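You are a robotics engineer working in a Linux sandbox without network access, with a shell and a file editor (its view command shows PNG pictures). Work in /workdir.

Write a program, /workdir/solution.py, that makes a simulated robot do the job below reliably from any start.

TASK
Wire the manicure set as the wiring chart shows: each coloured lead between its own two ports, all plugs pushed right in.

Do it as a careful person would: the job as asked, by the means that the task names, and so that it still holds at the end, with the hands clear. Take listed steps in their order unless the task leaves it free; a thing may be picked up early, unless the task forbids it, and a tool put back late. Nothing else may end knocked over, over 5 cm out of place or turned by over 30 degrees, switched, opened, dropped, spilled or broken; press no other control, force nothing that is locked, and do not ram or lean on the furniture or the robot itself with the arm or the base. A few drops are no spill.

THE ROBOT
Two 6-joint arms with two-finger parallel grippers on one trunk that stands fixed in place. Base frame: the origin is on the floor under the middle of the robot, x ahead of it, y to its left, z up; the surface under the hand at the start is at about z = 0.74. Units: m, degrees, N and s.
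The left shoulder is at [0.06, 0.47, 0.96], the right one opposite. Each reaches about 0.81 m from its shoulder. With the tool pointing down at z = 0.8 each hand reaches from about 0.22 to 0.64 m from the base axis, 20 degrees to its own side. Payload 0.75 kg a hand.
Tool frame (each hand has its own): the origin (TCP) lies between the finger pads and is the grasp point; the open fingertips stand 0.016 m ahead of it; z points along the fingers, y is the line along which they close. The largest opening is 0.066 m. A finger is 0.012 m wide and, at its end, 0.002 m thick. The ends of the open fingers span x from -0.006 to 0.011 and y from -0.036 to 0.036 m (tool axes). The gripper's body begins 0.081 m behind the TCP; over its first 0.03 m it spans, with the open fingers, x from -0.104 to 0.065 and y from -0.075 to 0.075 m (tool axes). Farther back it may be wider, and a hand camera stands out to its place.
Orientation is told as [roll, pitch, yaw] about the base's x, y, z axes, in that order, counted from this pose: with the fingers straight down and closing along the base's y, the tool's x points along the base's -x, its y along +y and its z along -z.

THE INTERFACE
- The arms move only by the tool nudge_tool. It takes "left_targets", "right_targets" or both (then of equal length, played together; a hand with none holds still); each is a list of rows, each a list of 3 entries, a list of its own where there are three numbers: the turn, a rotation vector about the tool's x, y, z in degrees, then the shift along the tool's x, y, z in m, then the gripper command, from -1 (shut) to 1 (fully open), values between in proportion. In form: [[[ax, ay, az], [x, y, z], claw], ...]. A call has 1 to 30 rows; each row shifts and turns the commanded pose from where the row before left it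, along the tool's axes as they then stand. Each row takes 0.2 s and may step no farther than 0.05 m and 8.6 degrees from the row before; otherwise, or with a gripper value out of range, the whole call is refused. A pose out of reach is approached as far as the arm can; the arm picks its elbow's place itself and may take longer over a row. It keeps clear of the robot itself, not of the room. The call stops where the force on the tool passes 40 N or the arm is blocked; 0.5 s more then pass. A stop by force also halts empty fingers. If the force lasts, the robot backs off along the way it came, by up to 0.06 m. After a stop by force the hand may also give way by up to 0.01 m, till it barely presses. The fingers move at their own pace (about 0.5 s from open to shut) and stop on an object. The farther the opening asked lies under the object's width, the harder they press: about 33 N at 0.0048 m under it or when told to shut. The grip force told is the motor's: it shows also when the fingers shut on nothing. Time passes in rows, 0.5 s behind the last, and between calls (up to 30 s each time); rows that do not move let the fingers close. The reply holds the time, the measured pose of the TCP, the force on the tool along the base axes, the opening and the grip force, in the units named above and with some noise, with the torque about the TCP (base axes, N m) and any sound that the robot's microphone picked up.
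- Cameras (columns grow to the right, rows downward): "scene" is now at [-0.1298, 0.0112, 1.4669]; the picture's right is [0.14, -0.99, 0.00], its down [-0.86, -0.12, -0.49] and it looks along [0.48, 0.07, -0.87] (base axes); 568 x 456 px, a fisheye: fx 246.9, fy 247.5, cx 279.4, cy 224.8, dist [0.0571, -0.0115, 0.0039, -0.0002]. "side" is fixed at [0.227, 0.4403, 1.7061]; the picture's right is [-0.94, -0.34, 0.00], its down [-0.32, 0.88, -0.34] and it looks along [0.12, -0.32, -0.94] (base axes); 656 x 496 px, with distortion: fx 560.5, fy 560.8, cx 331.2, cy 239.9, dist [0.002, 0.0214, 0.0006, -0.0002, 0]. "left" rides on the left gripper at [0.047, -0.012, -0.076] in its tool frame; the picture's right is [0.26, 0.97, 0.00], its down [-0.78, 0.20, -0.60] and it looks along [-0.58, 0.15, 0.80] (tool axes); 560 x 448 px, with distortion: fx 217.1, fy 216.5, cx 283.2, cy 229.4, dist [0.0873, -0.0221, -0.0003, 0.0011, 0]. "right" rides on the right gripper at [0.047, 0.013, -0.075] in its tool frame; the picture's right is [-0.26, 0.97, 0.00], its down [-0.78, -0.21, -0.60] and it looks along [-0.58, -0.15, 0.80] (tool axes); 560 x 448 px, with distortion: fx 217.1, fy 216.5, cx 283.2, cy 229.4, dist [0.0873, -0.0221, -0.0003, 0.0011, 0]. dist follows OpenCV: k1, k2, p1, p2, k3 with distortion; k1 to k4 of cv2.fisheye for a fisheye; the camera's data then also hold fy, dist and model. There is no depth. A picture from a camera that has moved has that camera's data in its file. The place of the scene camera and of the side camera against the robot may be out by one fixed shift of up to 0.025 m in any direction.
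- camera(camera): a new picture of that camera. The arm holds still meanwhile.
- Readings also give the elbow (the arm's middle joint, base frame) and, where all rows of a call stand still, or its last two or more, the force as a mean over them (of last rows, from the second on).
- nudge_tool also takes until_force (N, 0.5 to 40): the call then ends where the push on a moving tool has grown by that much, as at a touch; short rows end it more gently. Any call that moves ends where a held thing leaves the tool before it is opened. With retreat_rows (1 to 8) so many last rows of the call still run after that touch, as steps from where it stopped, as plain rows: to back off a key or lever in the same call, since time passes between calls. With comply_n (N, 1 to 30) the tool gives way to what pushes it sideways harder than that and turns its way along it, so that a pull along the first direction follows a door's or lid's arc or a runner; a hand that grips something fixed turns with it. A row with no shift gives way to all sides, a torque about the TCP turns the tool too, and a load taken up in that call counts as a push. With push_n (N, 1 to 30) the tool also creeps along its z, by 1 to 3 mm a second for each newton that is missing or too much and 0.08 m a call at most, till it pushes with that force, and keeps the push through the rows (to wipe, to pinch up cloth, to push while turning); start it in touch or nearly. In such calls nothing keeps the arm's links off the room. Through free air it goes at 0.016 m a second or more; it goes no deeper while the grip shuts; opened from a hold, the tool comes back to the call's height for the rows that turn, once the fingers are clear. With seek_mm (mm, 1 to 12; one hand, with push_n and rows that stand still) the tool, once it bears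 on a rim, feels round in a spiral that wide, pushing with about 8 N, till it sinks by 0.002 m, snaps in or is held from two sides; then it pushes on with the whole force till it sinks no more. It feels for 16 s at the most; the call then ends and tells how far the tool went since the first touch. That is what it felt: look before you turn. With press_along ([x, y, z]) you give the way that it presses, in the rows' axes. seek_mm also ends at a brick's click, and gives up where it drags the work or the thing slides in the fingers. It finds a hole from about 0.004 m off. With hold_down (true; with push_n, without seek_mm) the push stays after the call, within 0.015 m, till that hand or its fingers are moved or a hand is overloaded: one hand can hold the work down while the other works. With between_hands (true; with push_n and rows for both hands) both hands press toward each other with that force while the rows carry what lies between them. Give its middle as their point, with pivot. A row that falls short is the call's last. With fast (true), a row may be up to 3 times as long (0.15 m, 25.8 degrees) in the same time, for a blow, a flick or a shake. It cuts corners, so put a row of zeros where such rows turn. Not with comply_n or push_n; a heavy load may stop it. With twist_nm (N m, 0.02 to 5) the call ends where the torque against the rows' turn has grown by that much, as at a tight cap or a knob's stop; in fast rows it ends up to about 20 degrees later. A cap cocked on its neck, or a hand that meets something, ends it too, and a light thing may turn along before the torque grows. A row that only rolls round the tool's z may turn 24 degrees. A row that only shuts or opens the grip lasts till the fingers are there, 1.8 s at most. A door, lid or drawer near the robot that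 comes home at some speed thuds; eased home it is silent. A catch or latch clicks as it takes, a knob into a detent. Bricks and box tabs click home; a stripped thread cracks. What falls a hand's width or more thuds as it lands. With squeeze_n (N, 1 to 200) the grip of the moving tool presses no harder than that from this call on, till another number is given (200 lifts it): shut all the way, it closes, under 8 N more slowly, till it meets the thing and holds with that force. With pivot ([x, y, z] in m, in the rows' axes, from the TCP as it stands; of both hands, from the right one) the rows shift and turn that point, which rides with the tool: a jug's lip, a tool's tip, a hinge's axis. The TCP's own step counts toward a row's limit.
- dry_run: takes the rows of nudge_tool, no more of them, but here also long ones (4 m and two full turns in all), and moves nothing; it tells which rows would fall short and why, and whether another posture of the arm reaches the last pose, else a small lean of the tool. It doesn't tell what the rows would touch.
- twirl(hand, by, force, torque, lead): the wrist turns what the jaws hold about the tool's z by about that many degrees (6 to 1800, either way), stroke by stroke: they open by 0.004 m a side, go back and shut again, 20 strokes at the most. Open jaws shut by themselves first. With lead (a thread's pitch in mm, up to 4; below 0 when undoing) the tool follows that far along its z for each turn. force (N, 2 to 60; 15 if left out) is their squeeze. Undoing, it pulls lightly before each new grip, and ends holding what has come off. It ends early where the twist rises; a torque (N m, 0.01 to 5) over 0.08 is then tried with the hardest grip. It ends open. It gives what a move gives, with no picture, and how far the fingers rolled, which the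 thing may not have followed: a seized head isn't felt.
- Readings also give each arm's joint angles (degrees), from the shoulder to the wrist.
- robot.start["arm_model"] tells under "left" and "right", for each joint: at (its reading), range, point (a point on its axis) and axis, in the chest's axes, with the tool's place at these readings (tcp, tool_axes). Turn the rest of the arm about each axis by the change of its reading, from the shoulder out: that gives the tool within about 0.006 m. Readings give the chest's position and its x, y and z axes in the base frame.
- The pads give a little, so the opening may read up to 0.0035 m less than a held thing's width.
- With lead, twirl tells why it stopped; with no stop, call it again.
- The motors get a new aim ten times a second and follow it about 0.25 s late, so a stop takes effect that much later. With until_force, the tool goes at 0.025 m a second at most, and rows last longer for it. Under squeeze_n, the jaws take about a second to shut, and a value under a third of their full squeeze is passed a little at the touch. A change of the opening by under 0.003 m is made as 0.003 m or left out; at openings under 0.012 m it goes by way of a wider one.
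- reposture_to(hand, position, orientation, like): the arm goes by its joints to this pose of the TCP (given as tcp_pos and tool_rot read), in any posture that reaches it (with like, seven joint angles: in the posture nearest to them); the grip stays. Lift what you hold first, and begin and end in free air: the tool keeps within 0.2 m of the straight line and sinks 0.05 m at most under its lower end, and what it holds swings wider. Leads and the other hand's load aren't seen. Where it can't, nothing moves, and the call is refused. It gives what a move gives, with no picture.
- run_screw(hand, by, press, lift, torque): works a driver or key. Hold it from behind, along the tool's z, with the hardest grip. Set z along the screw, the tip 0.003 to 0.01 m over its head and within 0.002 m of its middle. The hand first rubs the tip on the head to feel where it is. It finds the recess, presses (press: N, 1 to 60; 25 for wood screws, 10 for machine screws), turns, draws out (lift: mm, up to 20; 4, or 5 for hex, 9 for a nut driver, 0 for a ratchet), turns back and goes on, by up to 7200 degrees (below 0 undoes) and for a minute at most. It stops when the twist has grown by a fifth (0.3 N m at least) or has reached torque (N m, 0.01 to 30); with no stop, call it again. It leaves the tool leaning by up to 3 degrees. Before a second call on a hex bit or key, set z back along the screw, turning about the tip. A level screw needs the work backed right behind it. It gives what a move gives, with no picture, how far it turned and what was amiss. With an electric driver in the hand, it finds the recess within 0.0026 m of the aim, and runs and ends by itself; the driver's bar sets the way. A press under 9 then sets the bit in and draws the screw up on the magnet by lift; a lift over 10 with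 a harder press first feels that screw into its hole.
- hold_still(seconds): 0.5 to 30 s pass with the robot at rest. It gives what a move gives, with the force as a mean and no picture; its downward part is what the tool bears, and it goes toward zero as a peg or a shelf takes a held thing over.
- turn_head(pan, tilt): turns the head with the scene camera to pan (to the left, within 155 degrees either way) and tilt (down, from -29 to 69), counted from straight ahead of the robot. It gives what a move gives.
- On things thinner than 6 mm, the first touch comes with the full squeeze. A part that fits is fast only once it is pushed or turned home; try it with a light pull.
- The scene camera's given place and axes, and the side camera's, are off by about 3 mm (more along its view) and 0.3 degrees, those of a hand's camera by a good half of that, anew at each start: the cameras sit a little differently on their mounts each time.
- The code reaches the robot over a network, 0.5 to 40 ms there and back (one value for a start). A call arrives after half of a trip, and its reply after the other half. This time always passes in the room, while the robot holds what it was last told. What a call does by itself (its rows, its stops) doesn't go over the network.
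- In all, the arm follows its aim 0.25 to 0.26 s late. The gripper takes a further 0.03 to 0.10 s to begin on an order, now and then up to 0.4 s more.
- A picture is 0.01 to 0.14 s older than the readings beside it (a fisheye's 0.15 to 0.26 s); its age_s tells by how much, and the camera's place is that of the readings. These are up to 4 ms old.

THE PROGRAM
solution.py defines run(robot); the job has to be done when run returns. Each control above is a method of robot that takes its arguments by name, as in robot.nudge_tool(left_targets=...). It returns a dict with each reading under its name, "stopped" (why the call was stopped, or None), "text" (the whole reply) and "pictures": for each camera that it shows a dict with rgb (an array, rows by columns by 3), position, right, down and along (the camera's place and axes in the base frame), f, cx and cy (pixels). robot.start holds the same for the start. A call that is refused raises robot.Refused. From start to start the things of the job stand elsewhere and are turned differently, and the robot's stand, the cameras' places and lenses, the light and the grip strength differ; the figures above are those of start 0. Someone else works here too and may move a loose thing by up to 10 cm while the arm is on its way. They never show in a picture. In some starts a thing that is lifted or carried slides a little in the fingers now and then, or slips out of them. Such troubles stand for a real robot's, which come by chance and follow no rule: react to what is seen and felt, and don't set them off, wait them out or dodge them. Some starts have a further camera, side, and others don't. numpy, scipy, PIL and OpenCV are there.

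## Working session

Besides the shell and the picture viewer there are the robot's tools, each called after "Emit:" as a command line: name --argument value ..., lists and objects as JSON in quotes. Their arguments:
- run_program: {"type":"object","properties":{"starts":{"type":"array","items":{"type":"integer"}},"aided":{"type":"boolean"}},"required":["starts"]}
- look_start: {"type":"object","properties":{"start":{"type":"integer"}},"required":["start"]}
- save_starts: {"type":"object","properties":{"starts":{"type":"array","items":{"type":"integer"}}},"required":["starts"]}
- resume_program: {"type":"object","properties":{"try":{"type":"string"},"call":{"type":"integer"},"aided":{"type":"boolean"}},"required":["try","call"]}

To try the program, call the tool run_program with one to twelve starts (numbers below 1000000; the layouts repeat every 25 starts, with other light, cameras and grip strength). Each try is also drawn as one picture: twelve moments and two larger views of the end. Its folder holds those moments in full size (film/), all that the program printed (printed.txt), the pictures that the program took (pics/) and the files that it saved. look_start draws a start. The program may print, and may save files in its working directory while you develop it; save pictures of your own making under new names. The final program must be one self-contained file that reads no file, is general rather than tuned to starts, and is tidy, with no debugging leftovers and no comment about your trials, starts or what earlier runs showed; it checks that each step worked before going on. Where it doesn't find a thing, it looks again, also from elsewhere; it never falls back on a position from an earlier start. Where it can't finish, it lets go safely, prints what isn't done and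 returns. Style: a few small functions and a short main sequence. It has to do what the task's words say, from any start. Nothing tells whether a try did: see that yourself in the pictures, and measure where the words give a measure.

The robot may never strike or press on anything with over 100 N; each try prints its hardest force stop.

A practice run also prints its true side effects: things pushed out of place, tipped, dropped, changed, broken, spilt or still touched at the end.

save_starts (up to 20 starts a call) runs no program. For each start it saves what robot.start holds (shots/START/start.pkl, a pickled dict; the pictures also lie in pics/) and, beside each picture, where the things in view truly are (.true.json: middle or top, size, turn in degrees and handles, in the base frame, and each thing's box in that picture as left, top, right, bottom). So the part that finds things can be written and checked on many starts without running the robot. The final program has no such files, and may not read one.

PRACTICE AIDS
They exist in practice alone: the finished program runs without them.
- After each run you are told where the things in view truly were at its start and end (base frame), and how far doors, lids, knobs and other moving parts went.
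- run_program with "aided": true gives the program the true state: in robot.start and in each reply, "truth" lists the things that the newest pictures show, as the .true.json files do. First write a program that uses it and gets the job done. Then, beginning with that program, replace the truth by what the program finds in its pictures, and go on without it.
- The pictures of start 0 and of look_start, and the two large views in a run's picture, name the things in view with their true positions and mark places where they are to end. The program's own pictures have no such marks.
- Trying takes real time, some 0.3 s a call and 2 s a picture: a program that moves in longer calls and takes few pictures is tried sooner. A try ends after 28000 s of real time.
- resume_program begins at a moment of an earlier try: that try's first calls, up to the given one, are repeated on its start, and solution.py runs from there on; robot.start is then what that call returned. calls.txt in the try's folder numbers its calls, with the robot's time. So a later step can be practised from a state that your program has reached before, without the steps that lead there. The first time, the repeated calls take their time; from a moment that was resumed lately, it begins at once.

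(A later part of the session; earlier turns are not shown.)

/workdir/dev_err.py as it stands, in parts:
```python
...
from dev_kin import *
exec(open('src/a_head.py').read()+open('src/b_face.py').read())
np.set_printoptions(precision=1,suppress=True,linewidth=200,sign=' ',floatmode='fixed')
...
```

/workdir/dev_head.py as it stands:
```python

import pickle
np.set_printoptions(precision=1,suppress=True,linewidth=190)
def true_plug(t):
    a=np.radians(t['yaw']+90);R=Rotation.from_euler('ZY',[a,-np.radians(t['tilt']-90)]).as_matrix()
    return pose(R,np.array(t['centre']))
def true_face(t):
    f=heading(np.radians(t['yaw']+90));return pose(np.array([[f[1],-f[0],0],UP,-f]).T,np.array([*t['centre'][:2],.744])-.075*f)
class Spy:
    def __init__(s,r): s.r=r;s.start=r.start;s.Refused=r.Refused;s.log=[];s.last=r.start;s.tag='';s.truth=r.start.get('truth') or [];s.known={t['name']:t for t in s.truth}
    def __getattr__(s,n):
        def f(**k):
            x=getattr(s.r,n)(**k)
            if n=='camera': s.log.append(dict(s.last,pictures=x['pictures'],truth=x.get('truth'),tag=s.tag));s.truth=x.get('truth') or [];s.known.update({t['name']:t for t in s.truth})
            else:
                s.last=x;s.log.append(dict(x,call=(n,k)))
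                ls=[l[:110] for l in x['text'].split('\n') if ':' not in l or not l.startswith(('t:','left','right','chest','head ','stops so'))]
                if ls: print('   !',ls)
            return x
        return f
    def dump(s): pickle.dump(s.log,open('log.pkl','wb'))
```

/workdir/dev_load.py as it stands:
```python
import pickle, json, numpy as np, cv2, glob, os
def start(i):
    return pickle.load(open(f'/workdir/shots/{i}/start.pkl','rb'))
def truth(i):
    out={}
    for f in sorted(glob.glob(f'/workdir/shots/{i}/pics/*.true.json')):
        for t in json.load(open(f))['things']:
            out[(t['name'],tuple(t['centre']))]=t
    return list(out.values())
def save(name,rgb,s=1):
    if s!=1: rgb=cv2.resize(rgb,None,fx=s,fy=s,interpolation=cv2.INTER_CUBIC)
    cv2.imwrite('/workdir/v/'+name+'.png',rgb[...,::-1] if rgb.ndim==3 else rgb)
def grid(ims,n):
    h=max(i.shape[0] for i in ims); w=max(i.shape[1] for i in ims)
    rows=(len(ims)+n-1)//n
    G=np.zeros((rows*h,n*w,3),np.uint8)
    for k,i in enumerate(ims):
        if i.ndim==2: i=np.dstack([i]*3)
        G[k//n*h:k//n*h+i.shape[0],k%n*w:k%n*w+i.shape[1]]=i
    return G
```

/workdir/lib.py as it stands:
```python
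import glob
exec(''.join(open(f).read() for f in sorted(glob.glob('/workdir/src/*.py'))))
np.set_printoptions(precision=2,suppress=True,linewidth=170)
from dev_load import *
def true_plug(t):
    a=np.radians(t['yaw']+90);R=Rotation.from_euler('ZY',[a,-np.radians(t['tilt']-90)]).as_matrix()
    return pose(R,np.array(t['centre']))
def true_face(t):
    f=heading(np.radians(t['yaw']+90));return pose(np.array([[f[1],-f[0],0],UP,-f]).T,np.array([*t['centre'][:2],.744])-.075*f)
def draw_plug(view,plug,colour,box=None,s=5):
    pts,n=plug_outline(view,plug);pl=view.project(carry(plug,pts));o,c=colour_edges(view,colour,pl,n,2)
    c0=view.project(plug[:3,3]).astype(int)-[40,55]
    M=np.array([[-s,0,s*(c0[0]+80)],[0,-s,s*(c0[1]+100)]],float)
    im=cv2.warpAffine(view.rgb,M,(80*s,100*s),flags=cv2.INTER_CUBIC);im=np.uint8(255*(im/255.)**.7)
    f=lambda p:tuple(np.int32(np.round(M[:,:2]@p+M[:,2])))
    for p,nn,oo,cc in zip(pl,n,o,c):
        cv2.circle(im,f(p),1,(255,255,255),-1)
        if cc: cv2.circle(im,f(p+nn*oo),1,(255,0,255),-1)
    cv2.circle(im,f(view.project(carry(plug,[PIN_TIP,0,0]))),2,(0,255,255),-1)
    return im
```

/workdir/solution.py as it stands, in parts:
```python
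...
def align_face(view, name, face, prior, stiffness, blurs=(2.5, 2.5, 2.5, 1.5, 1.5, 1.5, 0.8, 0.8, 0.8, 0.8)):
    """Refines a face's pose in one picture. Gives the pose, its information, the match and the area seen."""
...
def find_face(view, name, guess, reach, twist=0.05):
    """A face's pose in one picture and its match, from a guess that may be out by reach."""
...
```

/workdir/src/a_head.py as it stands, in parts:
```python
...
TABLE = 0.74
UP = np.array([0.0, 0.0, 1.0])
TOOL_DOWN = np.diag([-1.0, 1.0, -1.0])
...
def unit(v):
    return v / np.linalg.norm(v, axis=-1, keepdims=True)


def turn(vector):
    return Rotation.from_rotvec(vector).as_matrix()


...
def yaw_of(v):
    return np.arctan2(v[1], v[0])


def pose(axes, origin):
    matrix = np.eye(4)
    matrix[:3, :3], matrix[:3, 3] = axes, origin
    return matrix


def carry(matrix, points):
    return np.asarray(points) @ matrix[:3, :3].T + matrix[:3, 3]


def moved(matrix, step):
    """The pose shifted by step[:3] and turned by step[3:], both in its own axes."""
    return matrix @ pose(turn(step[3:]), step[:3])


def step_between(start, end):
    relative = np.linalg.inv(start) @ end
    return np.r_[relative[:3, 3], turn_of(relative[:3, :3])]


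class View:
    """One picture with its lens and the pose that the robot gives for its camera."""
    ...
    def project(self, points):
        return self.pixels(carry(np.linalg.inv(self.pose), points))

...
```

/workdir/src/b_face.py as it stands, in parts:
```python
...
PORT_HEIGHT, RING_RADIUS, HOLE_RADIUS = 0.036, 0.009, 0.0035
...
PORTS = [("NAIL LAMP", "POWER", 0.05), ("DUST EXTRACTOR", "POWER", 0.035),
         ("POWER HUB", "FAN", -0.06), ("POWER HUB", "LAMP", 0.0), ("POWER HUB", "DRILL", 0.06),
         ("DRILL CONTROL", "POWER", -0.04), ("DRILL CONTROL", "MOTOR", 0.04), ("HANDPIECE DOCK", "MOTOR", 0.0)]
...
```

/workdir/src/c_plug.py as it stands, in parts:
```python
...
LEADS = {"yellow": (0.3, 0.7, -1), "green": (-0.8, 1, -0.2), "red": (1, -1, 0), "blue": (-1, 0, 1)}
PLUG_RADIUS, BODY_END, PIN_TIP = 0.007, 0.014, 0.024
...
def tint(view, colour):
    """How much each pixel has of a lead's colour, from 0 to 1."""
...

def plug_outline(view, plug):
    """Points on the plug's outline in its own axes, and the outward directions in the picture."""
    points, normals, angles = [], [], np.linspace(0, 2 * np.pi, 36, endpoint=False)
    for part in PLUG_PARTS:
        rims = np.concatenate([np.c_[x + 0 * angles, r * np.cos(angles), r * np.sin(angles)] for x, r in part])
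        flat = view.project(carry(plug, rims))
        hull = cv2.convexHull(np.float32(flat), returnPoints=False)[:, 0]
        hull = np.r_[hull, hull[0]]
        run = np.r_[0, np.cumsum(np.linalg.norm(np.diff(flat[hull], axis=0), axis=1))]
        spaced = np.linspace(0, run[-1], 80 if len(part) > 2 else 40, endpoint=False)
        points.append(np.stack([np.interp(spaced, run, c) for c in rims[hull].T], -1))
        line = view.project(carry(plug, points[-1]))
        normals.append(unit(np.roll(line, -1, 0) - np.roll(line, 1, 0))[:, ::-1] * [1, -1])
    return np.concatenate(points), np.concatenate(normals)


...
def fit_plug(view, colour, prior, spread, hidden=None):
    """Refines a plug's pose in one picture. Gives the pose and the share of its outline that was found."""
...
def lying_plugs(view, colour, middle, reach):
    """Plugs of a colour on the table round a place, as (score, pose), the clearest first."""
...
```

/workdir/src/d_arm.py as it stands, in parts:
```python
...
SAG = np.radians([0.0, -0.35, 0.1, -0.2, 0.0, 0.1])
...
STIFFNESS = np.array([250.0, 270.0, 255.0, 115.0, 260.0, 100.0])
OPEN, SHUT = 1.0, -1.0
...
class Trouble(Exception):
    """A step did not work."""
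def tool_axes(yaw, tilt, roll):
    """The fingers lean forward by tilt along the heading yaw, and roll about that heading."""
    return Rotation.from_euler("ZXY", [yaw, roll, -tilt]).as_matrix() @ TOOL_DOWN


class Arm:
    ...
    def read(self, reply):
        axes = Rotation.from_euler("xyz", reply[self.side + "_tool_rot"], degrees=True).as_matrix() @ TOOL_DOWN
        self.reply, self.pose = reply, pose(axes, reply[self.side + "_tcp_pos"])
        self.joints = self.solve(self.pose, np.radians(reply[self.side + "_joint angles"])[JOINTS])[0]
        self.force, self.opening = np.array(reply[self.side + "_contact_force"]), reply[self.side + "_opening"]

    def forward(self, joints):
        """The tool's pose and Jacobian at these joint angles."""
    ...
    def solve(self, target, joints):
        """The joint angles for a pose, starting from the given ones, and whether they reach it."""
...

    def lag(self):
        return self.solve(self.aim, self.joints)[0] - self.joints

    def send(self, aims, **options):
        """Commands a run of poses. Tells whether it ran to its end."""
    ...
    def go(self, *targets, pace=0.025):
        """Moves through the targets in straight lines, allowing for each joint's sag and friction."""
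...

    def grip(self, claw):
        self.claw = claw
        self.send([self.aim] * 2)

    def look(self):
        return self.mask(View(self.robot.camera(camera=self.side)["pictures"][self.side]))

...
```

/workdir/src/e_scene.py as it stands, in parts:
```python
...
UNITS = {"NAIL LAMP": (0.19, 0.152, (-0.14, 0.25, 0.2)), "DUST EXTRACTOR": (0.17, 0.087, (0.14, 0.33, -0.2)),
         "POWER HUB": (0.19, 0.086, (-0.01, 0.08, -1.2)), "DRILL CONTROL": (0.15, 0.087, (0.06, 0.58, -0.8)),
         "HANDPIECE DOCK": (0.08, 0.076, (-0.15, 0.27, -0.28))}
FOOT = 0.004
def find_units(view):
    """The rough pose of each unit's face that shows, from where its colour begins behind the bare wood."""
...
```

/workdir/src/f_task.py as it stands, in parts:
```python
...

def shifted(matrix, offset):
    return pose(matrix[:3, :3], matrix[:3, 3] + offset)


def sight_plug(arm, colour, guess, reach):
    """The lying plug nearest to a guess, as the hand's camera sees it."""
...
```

```bash
cd /workdir; python - <<'E'
s=open('src/d_arm.py').read()
s=s.replace('''    def lag(self):''','''    def posture(self, target):
        """The joint angles for a pose with the elbow up and the wrist bent down, or None."""
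        azimuth = yaw_of(target[:3, 3] - 0.15 * target[:3, 2] - self.points[1])
        spin = (azimuth - yaw_of(np.cross(target[:3, 1], UP)) + np.pi) % (2 * np.pi) - np.pi
        joints, reached = self.solve(target, np.array([-self.sign * azimuth, 0.5, 1.5, 0.0, 0.8, -self.sign * spin]))
        within = ((joints > self.limits[0] + 0.05) & (joints < self.limits[1] - 0.05)).all()
        return joints if reached and within and joints[4] > 0.15 else None

    def lag(self):''')
open('src/d_arm.py','w').write(s)
s=open('src/e_scene.py').read()
s=s.replace('"DRILL CONTROL": (0.15, 0.087','"DRILL CONTROL": (0.15, 0.101')
open('src/e_scene.py','w').write(s)
E
cat > src/f_plan.py <<'E'


# ---------------------------------------------------------------- choosing an arm and a way to hold it

PAD = np.array([0.0025, 0.0, 0.0112])
HOLD_AT, PIN_LENGTH = -0.004, PIN_TIP - BODY_END
TILTS = np.radians([12, 18, 24, 30])
# Corners of the fingers, the gripper's body, its camera and its bracket, in the tool's axes.
HAND = np.array([(x, side * y, z) for side in (1, -1) for x, y, z in [
    (-0.026, 0.045, -0.044), (0.03, 0.045, -0.044), (-0.03, 0.075, -0.081), (0.03, 0.075, -0.081),
    (0.07, 0.03, -0.06), (-0.065, 0.03, -0.09), (-0.104, 0.03, -0.09), (-0.104, 0.03, -0.125)]])


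def planned_grip(tilt):
    """Where a well-held plug sits, in the tool's axes."""
    axes = tool_axes(0, tilt, 0).T
    return pose(axes, PAD - HOLD_AT * axes[:, 0])


def hand_for(plug, roll, grip):
    return moved(plug, np.r_[0, 0, 0, roll, 0, 0]) @ np.linalg.inv(grip)


def socket(face, place, gap):
    """The pose of a plug whose pin is still gap away from a port."""
    tip = carry(face, [place, PORT_HEIGHT, 0]) + gap * unit(face[:3, 2] * [1, 1, 0])
    return pose(np.c_[-face[:3, 2], -face[:3, 0], face[:3, 1]], tip + PIN_TIP * face[:3, 2])


def clearance(hand, faces):
    points = carry(hand, HAND)
    room = points[:, 2].min() - TABLE - 0.015
    for name, face in faces.items():
        width, height, _ = UNITS[name]
        across, up, out = carry(np.linalg.inv(face), points).T
        room = min(room, np.max([np.abs(across) - width / 2, up + FOOT - height, out], axis=0).min())
    return room


def strain(arm, hand, faces, bend):
    """How awkward a pose is: the elbow straighter than bend, the wrist nearly straight, the hand near something."""
    joints = arm.posture(hand)
    if joints is None or joints[2] < 0.7:
        return np.inf
    shortfall = np.array([bend - joints[2], 0.45 - joints[4], 0.006 - clearance(hand, faces)])
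    return (np.maximum(shortfall / [0.3, 0.2, 0.005], 0) ** 2).sum()


def roll_at_port(arm, faces, port, tilt):
    """The least strain of plugging in with this tilt, and the roll that gives it."""
    name, _, place = port
    return min((sum(strain(arm, hand_for(socket(faces[name], place, gap), roll, planned_grip(tilt)), faces, bend)
                    for gap, bend in ((0.05, 1.0), (-PIN_LENGTH, 1.5))) + (roll / 0.7) ** 2 + ((tilt - 0.33) / 0.2) ** 2, roll)
               for roll in -arm.sign * np.radians(np.arange(-10, 51, 10)))


def roll_at_table(arm, faces, plug, tilt):
    """The least strain of taking a lying plug with this tilt, and the roll that gives it."""
    return min((strain(arm, hand_for(plug, roll, planned_grip(tilt)), faces, 0.9) + (roll / 0.12) ** 2, roll)
               for roll in np.radians([0, -7, 7, -14, 14]))
E
cat > t7.py <<'E'
from lib import *
import time
COL=['yellow','blue','blue','yellow','red','red','green','green']
for i in range(25):
    class R: start=start(i)
    arms=[Arm(R,'left'),Arm(R,'right')]
    if i==7: continue
    F=find_units(View(R.start['pictures']['scene']));T=truth(i)
    for n in F:F[n][0,3]-=.016
    F.update({t['name'].upper():true_face(t) for t in T if t['name'].upper() in UNITS});o='';t0=time.time()
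    for k,port in enumerate(PORTS):
        opts=[(*roll_at_port(a,F,port,t),t,a) for a in arms for t in TILTS if a.sign*F[port[0]][1,3]>-.2]
        P=sorted([true_plug(t) for t in T if t['name']==COL[k]+' plug'],key=lambda p:-p[1,3]);P=P[0 if COL.index(COL[k])==k else -1]
        c,r,t,a=min(opts,key=lambda o:o[0]);j=np.degrees(a.posture(hand_for(socket(F[port[0]],port[2],-.01),r,planned_grip(t))))
        d=min([(o[0]+roll_at_table(o[3],F,P,o[2])[0],*o) for o in opts if o[0]<50],key=lambda o:o[0])
        o+=' %s%3.0f,%2.0f e%3.0f w%2.0f %3.1f/%s%4.1f|'%(a.side[0],abs(np.degrees(r)),np.degrees(t),j[2],j[4],c,d[4].side[0],min(d[0],99)) if k not in(1,7) else ' %3.1f/%3.1f|'%(c,min(d[0],99))
    print('%2d'%i,o)
print(time.time()-t0)
E
python t7.py
```

```text
 0  l 10,18 e123 w20 1.2/l 2.6| 0.1/0.9| l  0,18 e 98 w37 0.0/l 1.2| l  0,18 e 86 w44 0.0/l 0.0| l 10,18 e 80 w38 0.2/l 0.2| r 10,18 e 77 w40 0.3/r 0.3| r  0,18 e 88 w43 0.0/r 1.5| 0.0/0.0|
 1  l 10,18 e110 w31 0.1/l 2.5| 0.0/0.4| l 10,18 e 88 w34 0.1/l 0.5| l 20,18 e 82 w29 0.4/l 0.4| l 20,24 e 70 w32 1.3/r 1.4| r 10,24 e 80 w34 0.4/r 0.4| r  0,18 e 84 w42 0.0/r 0.0| 0.0/0.0|
 2  l 10,18 e107 w30 0.1/l 1.5| 0.0/0.2| l 10,18 e 80 w37 0.2/l 0.2| l 20,18 e 75 w33 0.7/l 0.7| l 30,18 e 68 w28 2.0/r 2.3| r 10,24 e 79 w34 0.4/r 0.4| r  0,18 e 83 w43 0.0/r99.0| 0.0/0.0|
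 3  l 10,18 e116 w25 0.4/l 2.7| 0.0/0.4| l  0,18 e 84 w43 0.0/l 0.6| l 10,18 e 78 w39 0.3/l 0.3| l 20,24 e 77 w27 0.9/l 0.9| r 20,24 e 73 w30 1.0/r 1.0| r 10,18 e 81 w38 0.1/l 8.7| 0.0/0.0|
 4  l 20,30 e133 w25 1.2/l 2.3| 0.1/0.2| l  0,18 e 95 w38 0.0/l 0.0| l  0,18 e 83 w45 0.0/l 0.0| l 10,24 e 81 w35 0.4/l 1.0| r 10,18 e 78 w40 0.3/r 0.3| r  0,18 e 89 w43 0.0/r 2.3| 0.0/0.0|
 5  l 10,18 e117 w27 0.2/l 2.2| 0.0/0.2| l 10,24 e 75 w36 0.6/l 0.6| l 20,24 e 68 w31 1.5/l 1.5| r 10,24 e 68 w41 1.4/r 1.4| r  0,18 e 88 w41 0.0/r 0.3| r  0,18 e101 w33 0.0/r 1.6| 0.0/0.0|
 6  l 10,18 e113 w27 0.2/l 1.6| 0.0/0.0| l 10,24 e 80 w34 0.4/l 0.4| l 20,24 e 73 w29 1.0/l 1.0| r 20,18 e 79 w30 0.5/r 0.7| r  0,18 e 86 w43 0.0/r 0.8| r  0,18 e100 w34 0.0/r 0.0| 0.1/0.1|
 8  l  0,18 e 98 w31 0.1/l 1.6| 0.0/0.2| l 10,24 e 78 w33 0.5/l 0.5| l 20,24 e 72 w29 1.2/l 1.2| l 50,18 e 71 w26 2.4/l 3.3| r 20,24 e 75 w27 1.0/r 1.0| r 10,18 e 81 w37 0.2/r 0.3| 0.0/0.0|
 9  l 10,18 e113 w28 0.2/l 2.7| 0.0/0.4| l 10,18 e 87 w34 0.1/l 0.5| l 20,18 e 81 w29 0.4/l 0.4| l 20,24 e 70 w31 1.3/r 2.4| r 20,18 e 81 w30 0.4/r 1.4| r  0,18 e 83 w43 0.0/r 0.2| 0.0/0.0|
10  l 10,18 e116 w26 0.3/l 1.9| 0.0/0.7| l  0,18 e 86 w41 0.0/l 0.0| l 10,18 e 81 w37 0.1/l 0.1| l 20,18 e 76 w32 0.6/l 4.8| r 20,18 e 75 w33 0.7/r 0.7| r 10,18 e 83 w35 0.1/l10.0| 0.0/99.0|
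11  l 10,18 e107 w31 0.1/l 1.4| 0.0/0.0| l 10,24 e 77 w37 0.6/l 0.6| l 20,24 e 69 w32 1.4/l 1.4| r 20,24 e 77 w26 1.0/r 1.0| r 10,18 e 86 w34 0.1/r 0.4| r  0,18 e 93 w37 0.0/r 0.0| 0.0/0.0|
12  l  0,18 e102 w29 0.1/l 0.6| 0.0/0.6| l 10,18 e 84 w35 0.1/l 0.1| l 10,24 e 80 w31 0.4/l 0.4| l 20,24 e 75 w27 1.2/l 1.2| l 50,18 e 64 w26 3.4/r 3.8| r 20,24 e 71 w29 1.3/r99.0| 0.1/0.3|
13  l 10,18 e100 w32 0.1/l 0.8| 0.0/0.5| l 10,18 e 85 w34 0.1/l 0.1| l 10,18 e 77 w38 0.3/l 0.5| l 20,18 e 73 w35 0.8/l99.0| l 30,24 e 55 w29 4.3/r 4.6| r 20,24 e 67 w31 1.7/r99.0| 0.1/0.4|
14  l  0,18 e117 w22 0.8/l 3.0| 0.0/1.0| l  0,18 e 91 w41 0.0/l 0.0| l 10,18 e 86 w35 0.1/l 0.1| l 20,18 e 80 w30 0.4/r 3.3| r 20,18 e 77 w31 0.5/r 0.6| r 10,18 e 87 w34 0.1/r 2.3| 0.0/0.0|
15  l 10,18 e112 w28 0.2/l 1.6| 0.0/0.4| l 10,18 e 84 w35 0.1/l 0.1| l 20,18 e 79 w31 0.5/l 0.5| l 20,24 e 69 w31 1.4/l 1.8| r 20,18 e 81 w30 0.4/r 0.4| r  0,18 e 83 w43 0.0/r 0.1| 0.0/0.0|
16  l 10,18 e116 w27 0.2/l 3.8| 0.0/0.5| l  0,18 e 83 w43 0.0/l 0.6| l 10,18 e 78 w38 0.3/l 0.3| l 20,18 e 72 w34 0.9/r 4.5| r 20,24 e 72 w30 1.1/r 1.1| r 10,18 e 80 w38 0.2/r 1.7| 0.0/0.0|
17  l  0,18 e106 w27 0.2/l 1.0| 0.0/0.4| l 10,18 e 80 w37 0.2/l 0.2| l 20,18 e 74 w33 0.7/l 0.7| l 50,18 e 79 w24 1.9/l 3.3| r 40,18 e 69 w27 2.3/r 2.3| r 20,18 e 73 w34 0.8/r 0.9| 0.0/0.0|
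18  l 10,18 e118 w29 0.1/l 2.3| 0.0/0.0| l 10,18 e 88 w35 0.1/l 0.1| l 20,18 e 82 w29 0.3/l 0.3| r 10,18 e 78 w40 0.3/r 0.3| r  0,18 e 89 w42 0.0/r 0.0| r  0,18 e103 w33 0.0/r 0.1| 0.0/0.0|
19  l 10,18 e108 w33 0.1/l 0.6| 0.0/0.3| l 20,18 e 82 w29 0.4/l 0.4| l 20,24 e 72 w30 1.2/l 1.2| r 20,24 e 76 w27 0.9/r 0.9| r 10,18 e 87 w34 0.1/r 0.6| r  0,18 e 95 w37 0.0/r 0.0| 0.1/0.1|
20  l 10,18 e112 w28 0.2/l 2.4| 0.0/0.4| l 10,18 e 85 w36 0.1/l 0.1| l 20,18 e 78 w31 0.4/l 0.4| r 20,24 e 67 w31 1.7/r 1.7| r 10,18 e 82 w36 0.1/r 0.1| r  0,18 e 90 w38 0.0/r 0.1| 0.0/0.0|
21  l 10,18 e111 w29 0.2/l 0.4| 0.0/0.4| l 10,18 e 83 w37 0.1/l 0.1| l 20,18 e 76 w32 0.6/l 1.8| l 30,18 e 68 w26 1.9/r 2.9| r 10,18 e 83 w36 0.1/r 0.4| r  0,18 e 90 w38 0.0/r 1.4| 0.0/0.0|
22  l  0,18 e101 w30 0.1/l 3.6| 0.0/0.2| l 10,18 e 84 w35 0.1/l 0.2| l 10,24 e 80 w31 0.4/l 0.4| l 20,24 e 75 w27 1.2/l 1.2| l 50,24 e 76 w24 2.2/r 2.9| r 20,24 e 78 w27 0.7/l 6.2| 0.4/5.0|
23  l 10,18 e115 w30 0.1/l 1.4| 0.0/0.0| l 10,24 e 81 w33 0.3/l 0.3| l 20,24 e 75 w28 1.0/l 1.0| r 20,18 e 76 w32 0.6/r 0.6| r  0,18 e 82 w44 0.1/r 0.1| r  0,18 e 95 w36 0.0/r 0.0| 0.0/0.0|
24  l  0,18 e110 w25 0.4/l 1.8| 0.0/0.2| l  0,18 e 83 w43 0.0/l 0.0| l 10,18 e 78 w38 0.3/l 0.3| l 20,18 e 72 w34 0.9/r 5.2| r 20,24 e 74 w28 1.0/r 1.3| r 10,18 e 80 w37 0.2/r 0.3| 0.0/0.0|
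2.389589309692383
```

```bash
cd /workdir; rm src/f_task.py; python - <<'E'
s=open('src/a_head.py').read()
s=s.replace('''def step_between''','''def shifted(matrix, offset):
    return pose(matrix[:3, :3], matrix[:3, 3] + offset)


def step_between''')
open('src/a_head.py','w').write(s)
s=open('src/c_plug.py').read()
s=s.replace('''def plug_outline''','''def hide_leads(view):
    coloured = sum(tint(view, colour) for colour in LEADS) > 0.6
    view.free[cv2.dilate(cv2.erode(np.uint8(coloured), np.ones((2, 2))), np.ones((5, 5))) > 0] = 0


def plug_outline''')
open('src/c_plug.py','w').write(s)
E
cat >> src/f_plan.py <<'E'


def pin_offset(face, place, plug):
    """Where the pin's tip is from the port: to the right, up and out."""
    return carry(np.linalg.inv(face) @ plug, [PIN_TIP, 0, 0]) - [place, PORT_HEIGHT, 0]


def ways_to_port(arms, faces, port):
    """Each workable (strain, arm, tilt, roll) for a port, the easiest first."""
    ways = [(cost, arm, tilt, roll) for arm, tilt in product(arms, TILTS) if arm.sign * faces[port[0]][1, 3] > -0.2
            for cost, roll in [roll_at_port(arm, faces, port, tilt)] if cost < 20]
    if not ways:
        raise Trouble("the port is out of reach")
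    return sorted(ways, key=lambda way: way[0])
E
cat > src/g_take.py <<'E'


# ---------------------------------------------------------------- taking a plug and laying it down

CARRY_HEIGHT = 0.06


def park(arm):
    arm.claw = OPEN
    arm.go(pose(TOOL_DOWN, [0.28, 0.5 * arm.sign, 0.93]), pace=0.04)


def sight_plug(arm, colour, guess, reach):
    """The lying plug nearest to a guess, as the hand's camera sees it."""
    view = arm.look()
    found = [plug for score, plug in lying_plugs(view, colour, guess[:3, 3], (reach, reach)) if score > 0.5]
    for rough in sorted(found, key=lambda plug: np.linalg.norm(plug[:3, 3] - guess[:3, 3])):
        plug, share = fit_plug(view, colour, rough, [0.01, 0.01, 0.008, 0.01, 0.06, 0.15])
        if share > 0.35:
            return plug
    raise Trouble(f"no {colour} plug under the hand")


def see_grip(arm, view, colour, grip):
    """Where the held plug sits in the tool's axes."""
    def behind_finger(points):
        return (points[:, 0] > -0.006) & (points[:, 1] * arm.sign < -0.003)

    plug, share = fit_plug(view, colour, arm.pose @ grip, [0.004, 0.002, 0.003, 0.01, 0.12, 0.02], behind_finger)
    if share < 0.3 or not 0.01 < arm.opening < 0.015:
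        raise Trouble(f"the {colour} plug is not in the fingers")
    return np.linalg.inv(arm.pose) @ plug


def take(arm, faces, colour, plug, tilt):
    """Picks a plug up from the table. Gives its pose in the tool's axes."""
    grip = planned_grip(tilt)
    back = UP - 0.25 * unit((plug[:3, 3] - arm.points[1]) * [1, 1, 0]) - 0.15 * plug[:3, 0]
    arm.claw = 0.0
    for height, reach in ((0.09, 0.07), (0.03, 0.02), (0.015, 0)):
        cost, roll = roll_at_table(arm, faces, plug, tilt)
        if cost > 30:
            raise Trouble(f"the {colour} plug cannot be reached")
        grasp = hand_for(plug, roll, grip)
        arm.go(shifted(grasp, height * back))
        plug = sight_plug(arm, colour, plug, reach) if reach else plug
    arm.go(shifted(grasp, -0.002 * UP), pace=0.006)
    arm.grip(SHUT)
    if not 0.01 < arm.opening < 0.015:
        raise Trouble(f"the fingers did not close on the {colour} plug")
    arm.go(shifted(grasp, CARRY_HEIGHT * UP - 0.02 * plug[:3, 0]))
    return see_grip(arm, arm.look(), colour, grip)


def let_go(arm):
    arm.relax()
    arm.grip(0.0)
    arm.go(shifted(arm.pose, 0.03 * UP - 0.04 * arm.pose[:3, 2] + 0.01 * arm.pose[:3, 0]))


def lay_down(arm, grip, spot):
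    hand = hand_for(spot, 0, grip)
    arm.go(shifted(hand, CARRY_HEIGHT * UP), shifted(hand, 0.015 * UP))
    arm.go(shifted(hand, -0.003 * UP), pace=0.006)
    let_go(arm)
E
cat > src/h_plug_in.py <<'E'


# ---------------------------------------------------------------- plugging in

def inspect(arm, face, port, colour, tilt, roll):
    """Looks at a port from above. Gives its face, and how deep a plug's pin is in it (None without a plug)."""
    name, _, place = port
    arm.claw = OPEN
    for gap, height in ((0.05, 0.07), (0.08, 0.1)):
        arm.go(shifted(hand_for(socket(face, place, gap), roll, planned_grip(tilt)), height * UP), pace=0.04)
        view = arm.look()
        hide_leads(view)
        found, match, area = find_face(view, name, face, gap)
        if match > 0.75 and area > 0.0008:
            plug, share = fit_plug(view, colour, socket(found, place, -PIN_LENGTH), [0.005, 0.001, 0.001, 0.01, 0.04, 0.04])
            return found, -pin_offset(found, place, plug)[2] if share > 0.3 else None
    raise Trouble(f"the {name.lower()} is not where it seemed to be")


class Insertion:
    """Guides a held plug into a port by the hand's camera."""

    def __init__(self, arm, colour, port, face, grip, roll):
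        self.arm, self.colour, (self.name, _, self.place) = arm, colour, port
        self.face, self.grip, self.roll = face, grip, roll

    def hand(self, gap):
        return hand_for(socket(self.face, self.place, gap), self.roll, self.grip)

    def offset(self):
        return pin_offset(self.face, self.place, self.arm.pose @ self.grip)

    def look(self, reach=0.0):
        """Measures the plug in the fingers and the face afresh. Tells whether the face was made out."""
        view = self.arm.look()
        self.grip = see_grip(self.arm, view, self.colour, self.grip)
        hide_leads(view)
        corners = [(x, y * r, z * r) for x, r in ((0, 0.007), (BODY_END, 0.007), (PIN_TIP, 0.003)) for y in (-1, 1) for z in (-1, 1)]
        cv2.fillConvexPoly(view.free, cv2.convexHull(np.int32(view.project(carry(self.arm.pose @ self.grip, corners)))), 0)
        stiffness = np.diag(1 / np.array([0.004, 0.004, 0.004, 0.01, 0.01, 0.01]) ** 2)
        face, _, match, _ = align_face(view, self.name, self.face, self.face, stiffness)
        if match < 0.8 and reach:
            face, match, _ = find_face(view, self.name, self.face, reach, 0.0)
        if match > 0.75:
            self.face = face
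        return match > 0.75

    def line_up(self, gaps):
        """Brings the pin up to the port. Tells whether it stands true."""
        self.arm.go(self.hand(gaps[0] + 0.015))
        seen = []
        for gap in gaps:
            self.arm.go(self.hand(gap), pace=0.01)
            seen.append(self.look(min(gap / 2, 0.02)))
            if gap < 0.015 and not any(seen[-2:]):
                return False
        return np.linalg.norm(self.offset()[:2]) < 0.0015

    def push(self, loads, lag):
        """Presses along the port's axis with each load in turn. Tells whether the plug snapped in."""
        arm, snapped = self.arm, False
        for load in loads:
            joints = arm.solve(self.hand(self.offset()[2] - 0.0015), arm.joints)[0]
            torques = arm.forward(joints)[1][:3].T @ -self.face[:3, 2] * load
            arm.send([arm.forward(joints + lag + torques / STIFFNESS)[0]])
            if snapped:
                break
            snapped = bool(arm.reply.get("heard"))
        return snapped

    def run(self):
        for attempt in range(4):
            if not self.line_up((0.05, 0.035, 0.022, 0.012, 0.006, 0.002)[min(attempt, 2):]):
                continue
            lag = self.arm.lag()
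            self.push((0, 2, 4, 6), lag)
            self.look()
            if self.offset()[2] > -0.0025:
                continue
            for loads in ((9, 12, 15, 18, 21), (20, 24)):
                self.push(loads, lag)
                self.look()
                if self.offset()[2] < 0.0007 - PIN_LENGTH:
                    return
        raise Trouble(f"the {self.colour} plug would not go in")
E
cat > src/i_main.py <<'E'


# ---------------------------------------------------------------- the job

# From the middle outwards, so that a leaning hand has no plugged port under it.
ORDER = [3, 2, 1, 0, 4, 5, 7, 6]
HANDOVER = pose(np.eye(3), [0.42, 0.0, TABLE + PLUG_RADIUS])


def overview(robot):
    return View(robot.camera(camera="scene")["pictures"]["scene"])


def loose_plugs(view, colour, faces, count):
    """The likeliest plugs of a colour that lie in front of the units, from left to right."""
    def in_front(plug):
        places = [(carry(np.linalg.inv(face), plug[:3, 3]), UNITS[name][0]) for name, face in faces.items()]
        return all(out > 0.015 or abs(across) > width / 2 + 0.02 for (across, _, out), width in places)

    found = lying_plugs(view, colour, np.array([0.42, 0.15, TABLE + PLUG_RADIUS]), (0.22, 0.6))
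    plugs = [plug for _, plug in found if in_front(plug)][:count]
    if not plugs:
        raise Trouble(f"no loose {colour} plug in sight")
    return sorted(plugs, key=lambda plug: -plug[1, 3])


def wire_port(robot, arms, wiring, index, done):
    port, colour = PORTS[index], wiring[index]
    partner = next(other for other, lead in enumerate(wiring) if lead == colour and other != index)
    view = overview(robot)
    faces = find_units(view)
    if port[0] not in faces:
        raise Trouble(f"the {port[0].lower()} is not in sight")
    plug = loose_plugs(view, colour, faces, 1 if partner in done else 2)[0 if index < partner else -1]
    ways = ways_to_port(arms, faces, port)
    direct = min(ways, key=lambda way: way[0] + roll_at_table(way[1], faces, plug, way[2])[0])
    cost, arm, tilt, roll = direct
    if cost + roll_at_table(arm, faces, plug, tilt)[0] > ways[0][0] + 4:
        _, arm, tilt, roll = ways[0]
        _, helper, lean = min(((roll_at_table(other, faces, plug, lean)[0], other, lean) for other in arms for lean in TILTS),
                              key=lambda way: way[0])
        lay_down(helper, take(helper, faces, colour, plug, lean), HANDOVER)
        park(helper)
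        plug = HANDOVER
    face, depth = inspect(arm, faces[port[0]], port, colour, tilt, roll)
    error = (face[:3, 3] - faces[port[0]][:3, 3]) * [1, 1, 0]
    faces = {name: shifted(rough, error) for name, rough in faces.items()}
    grip = take(arm, faces, colour, plug if plug is HANDOVER else shifted(plug, error), tilt)
    insertion = Insertion(arm, colour, port, face, grip, roll)
    arm.go(shifted(insertion.hand(0.075), 0.025 * UP))
    insertion.run()
    let_go(arm)
    face, depth = inspect(arm, insertion.face, port, colour, tilt, roll)
    park(arm)
    if depth is None or depth < PIN_LENGTH - 0.002:
        raise Trouble(f"the {colour} plug is not right in")


def run(robot):
    arms = [Arm(robot, "left"), Arm(robot, "right")]
    for arm in arms:
        park(arm)
    robot.turn_head(pan=5, tilt=52)
    wiring = ["yellow", "blue", "blue", "yellow", "red", "red", "green", "green"]
    done = set()
    for index in ORDER:
        try:
            wire_port(robot, arms, wiring, index, done)
            done.add(index)
        except Trouble as trouble:
            print(trouble)
            for arm in arms:
                if arm.claw != OPEN:
                    let_go(arm)
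                park(arm)
E
python - <<'E'
s=open('/workdir/src/d_arm.py').read()
s=s.replace('''    def grip(self''','''    def relax(self):
        """Stops pressing on whatever the hand touches."""
        self.send([self.forward(self.joints + SAG)[0]])
        self.way = np.zeros(6)

    def grip(self''')
open('/workdir/src/d_arm.py','w').write(s)
E
cat > dev_tail.py <<'E'

# ---- development harness
import time,traceback
SPY=None;LOG=[]
def say(*a): LOG.append(' '.join(str(x) for x in a))
def tplug(colour,near):
    ts=[t for t in SPY.truth if t['name']==colour+' plug']
    return min(ts,key=lambda t:np.linalg.norm(t['centre']-near)) if ts else None
def wrap(name,after,owner=None):
    f=getattr(owner,name) if owner else globals()[name]
    def g(*a,**k):
        if name in('sight_plug','inspect','look','take'):SPY.tag=name
        try:r=f(*a,**k)
        except Trouble as e: say(name,'TROUBLE',e,'pic',npic()-1);raise
        try:after(r,*a,**k)
        except Exception as e: say('devfail',name,repr(e))
        return r
    setattr(owner,name,g) if owner else globals().__setitem__(name,g)
def npic():return sum('call' not in r for r in SPY.log)
LAST={}
wrap('fit_plug',lambda r,*a:LAST.update(share=r[1]))
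wrap('align_face',lambda r,*a:LAST.update(match=r[2],area=r[3]*1e4))
def d_sight(r,arm,c,guess,reach):
    t=tplug(c,r[:3,3]);say(' sight',npic()-1,r[:3,3]*1e3,'yaw %.0f pitch %.0f'%(np.degrees(yaw_of(r[:3,0])),np.degrees(r[2,0])),'moved',(r-guess)[:3,3]*1e3,'%.2f'%LAST['share'],t and ((r[:3,3]-t['centre'])*1e3,t['yaw']+90))
wrap('sight_plug',d_sight)
def d_take(r,arm,faces,c,plug,tilt):
    d=step_between(planned_grip(tilt),r);say(' took',npic()-1,arm.side,'tilt %.0f'%np.degrees(tilt),arm.opening,d[:3]*1e3,np.degrees(d[4:]),'%.2f'%LAST['share'])
wrap('take',d_take)
wrap('inspect',lambda r,arm,face,port,c,tilt,roll:say(' inspect',npic()-1,arm.side,'roll %.0f'%np.degrees(roll),(r[0]-face)[:3,3]*1e3,np.degrees(step_between(face,r[0])[3:]),'m%.2f a%.0f'%(LAST['match'],LAST['area']),'depth',r[1] and round(r[1]*1e3,1),'%.2f'%LAST['share']))
def d_look(r,s,reach=0):
    t=tplug(s.colour,s.arm.pose[:3,3]);u=SPY.known.get(s.name.lower())
    say('  look',npic()-1,s.offset()*1e3,'true',t and u and (pin_offset(true_face(u),s.place,true_plug(t))*1e3),t and t['tilt'],'s%.2f m%.2f a%.0f'%(LAST['share'],LAST['match'],LAST['area']),'g',s.grip[:3,3]*1e3,'%.0f'%np.degrees(np.arcsin(s.grip[2,0])),'F%.0f'%np.linalg.norm(s.arm.force),'e%.0f w%.0f'%tuple(np.degrees(s.arm.joints[[2,4]])))
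wrap('look',d_look,Insertion)
wrap('push',lambda r,s,*a:say('  push',a[0],r,s.offset()*1e3,'F%.0f'%np.linalg.norm(s.arm.force)),Insertion)
_wp=wire_port
def wire_port(robot,arms,wiring,index,*a):
    say('PORT',index,wiring[index],'call',len(SPY.log),'pic',npic());return _wp(robot,arms,wiring,index,*a)
_run=run
def run(robot):
    global SPY
    SPY=Spy(robot);t0=time.process_time()
    try:_run(SPY)
    except Exception: say(traceback.format_exc());print(traceback.format_exc()[-600:])
    finally:
        SPY.dump();open('dev.txt','w').write('\n'.join(LOG)+'\n');print('cpu %.0f'%(time.process_time()-t0),'tries',sum(l.startswith('PORT') for l in LOG))
E
sed -i "s/if ls: print('   !',ls)/if ls: say('   !',len(s.log),ls)/" dev_head.py
cat > mk.sh <<'E'
cat src/*.py dev_head.py dev_tail.py > solution.py; python -c "import solution"
E
sh mk.sh
```

```text
(no output)
```

Emit:
run_program --starts '[9]' --aided true

```text
start 9: the program ran to its end; ended at 257 s after 287 calls; force stops 3, the hardest at 40 N; side effects: none; picture: runs/015_start9/film.png
truly, at the start (base frame, m): yellow lead middle [0.263, 0.284, 0.733]; yellow plug middle [0.385, 0.457, 0.747], turned -87.0 degrees; yellow plug middle [0.4, 0.122, 0.747], turned -88.0 degrees; blue lead middle [0.324, 0.305, 0.743]; blue plug middle [0.436, 0.325, 0.747], turned -118.0 degrees; blue plug middle [0.371, 0.201, 0.747], turned -118.0 degrees; green lead middle [0.363, -0.04, 0.743]; green plug middle [0.441, 0.042, 0.747], turned -72.0 degrees; green plug middle [0.474, -0.062, 0.747], turned -72.0 degrees; red lead middle [0.308, -0.273, 0.743]; red plug middle [0.367, -0.176, 0.747], turned -60.0 degrees; red plug middle [0.421, -0.272, 0.747], turned -60.0 degrees; drill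 control middle [0.605, -0.135, 0.79], turned -90.0 degrees; power hub middle [0.586, 0.073, 0.783], turned -89.0 degrees; dust extractor middle [0.605, 0.275, 0.784], turned -90.0 degrees; handpiece dock middle [0.598, -0.27, 0.848], turned -87.0 degrees
truly, at the end (base frame, m): yellow lead middle [0.263, 0.284, 0.733]; yellow plug middle [0.385, 0.457, 0.747], turned -87.0 degrees; yellow plug middle [0.399, 0.121, 0.747], turned -88.0 degrees; blue lead middle [0.384, 0.202, 0.754]; blue plug middle [0.435, 0.316, 0.747], turned -64.0 degrees; blue plug middle [0.497, 0.133, 0.78], turned -90.0 degrees; green lead middle [0.419, -0.22, 0.761]; green plug middle [0.516, -0.271, 0.78], turned -87.0 degrees; red lead middle [0.415, -0.156, 0.763]; red plug middle [0.516, -0.094, 0.779], turned -89.0 degrees; nail lamp middle [0.594, 0.49, 0.816], turned -87.0 degrees; handpiece dock middle [0.605, -0.268, 0.848], turned -88.0 degrees; dust extractor middle [0.605, 0.275, 0.784], turned -90.0 degrees
the fingers did not close on the yellow plug
the dust extractor is not where it seemed to be
the nail lamp is not where it seemed to be
the red plug would not go in
cpu 46 tries 8
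```

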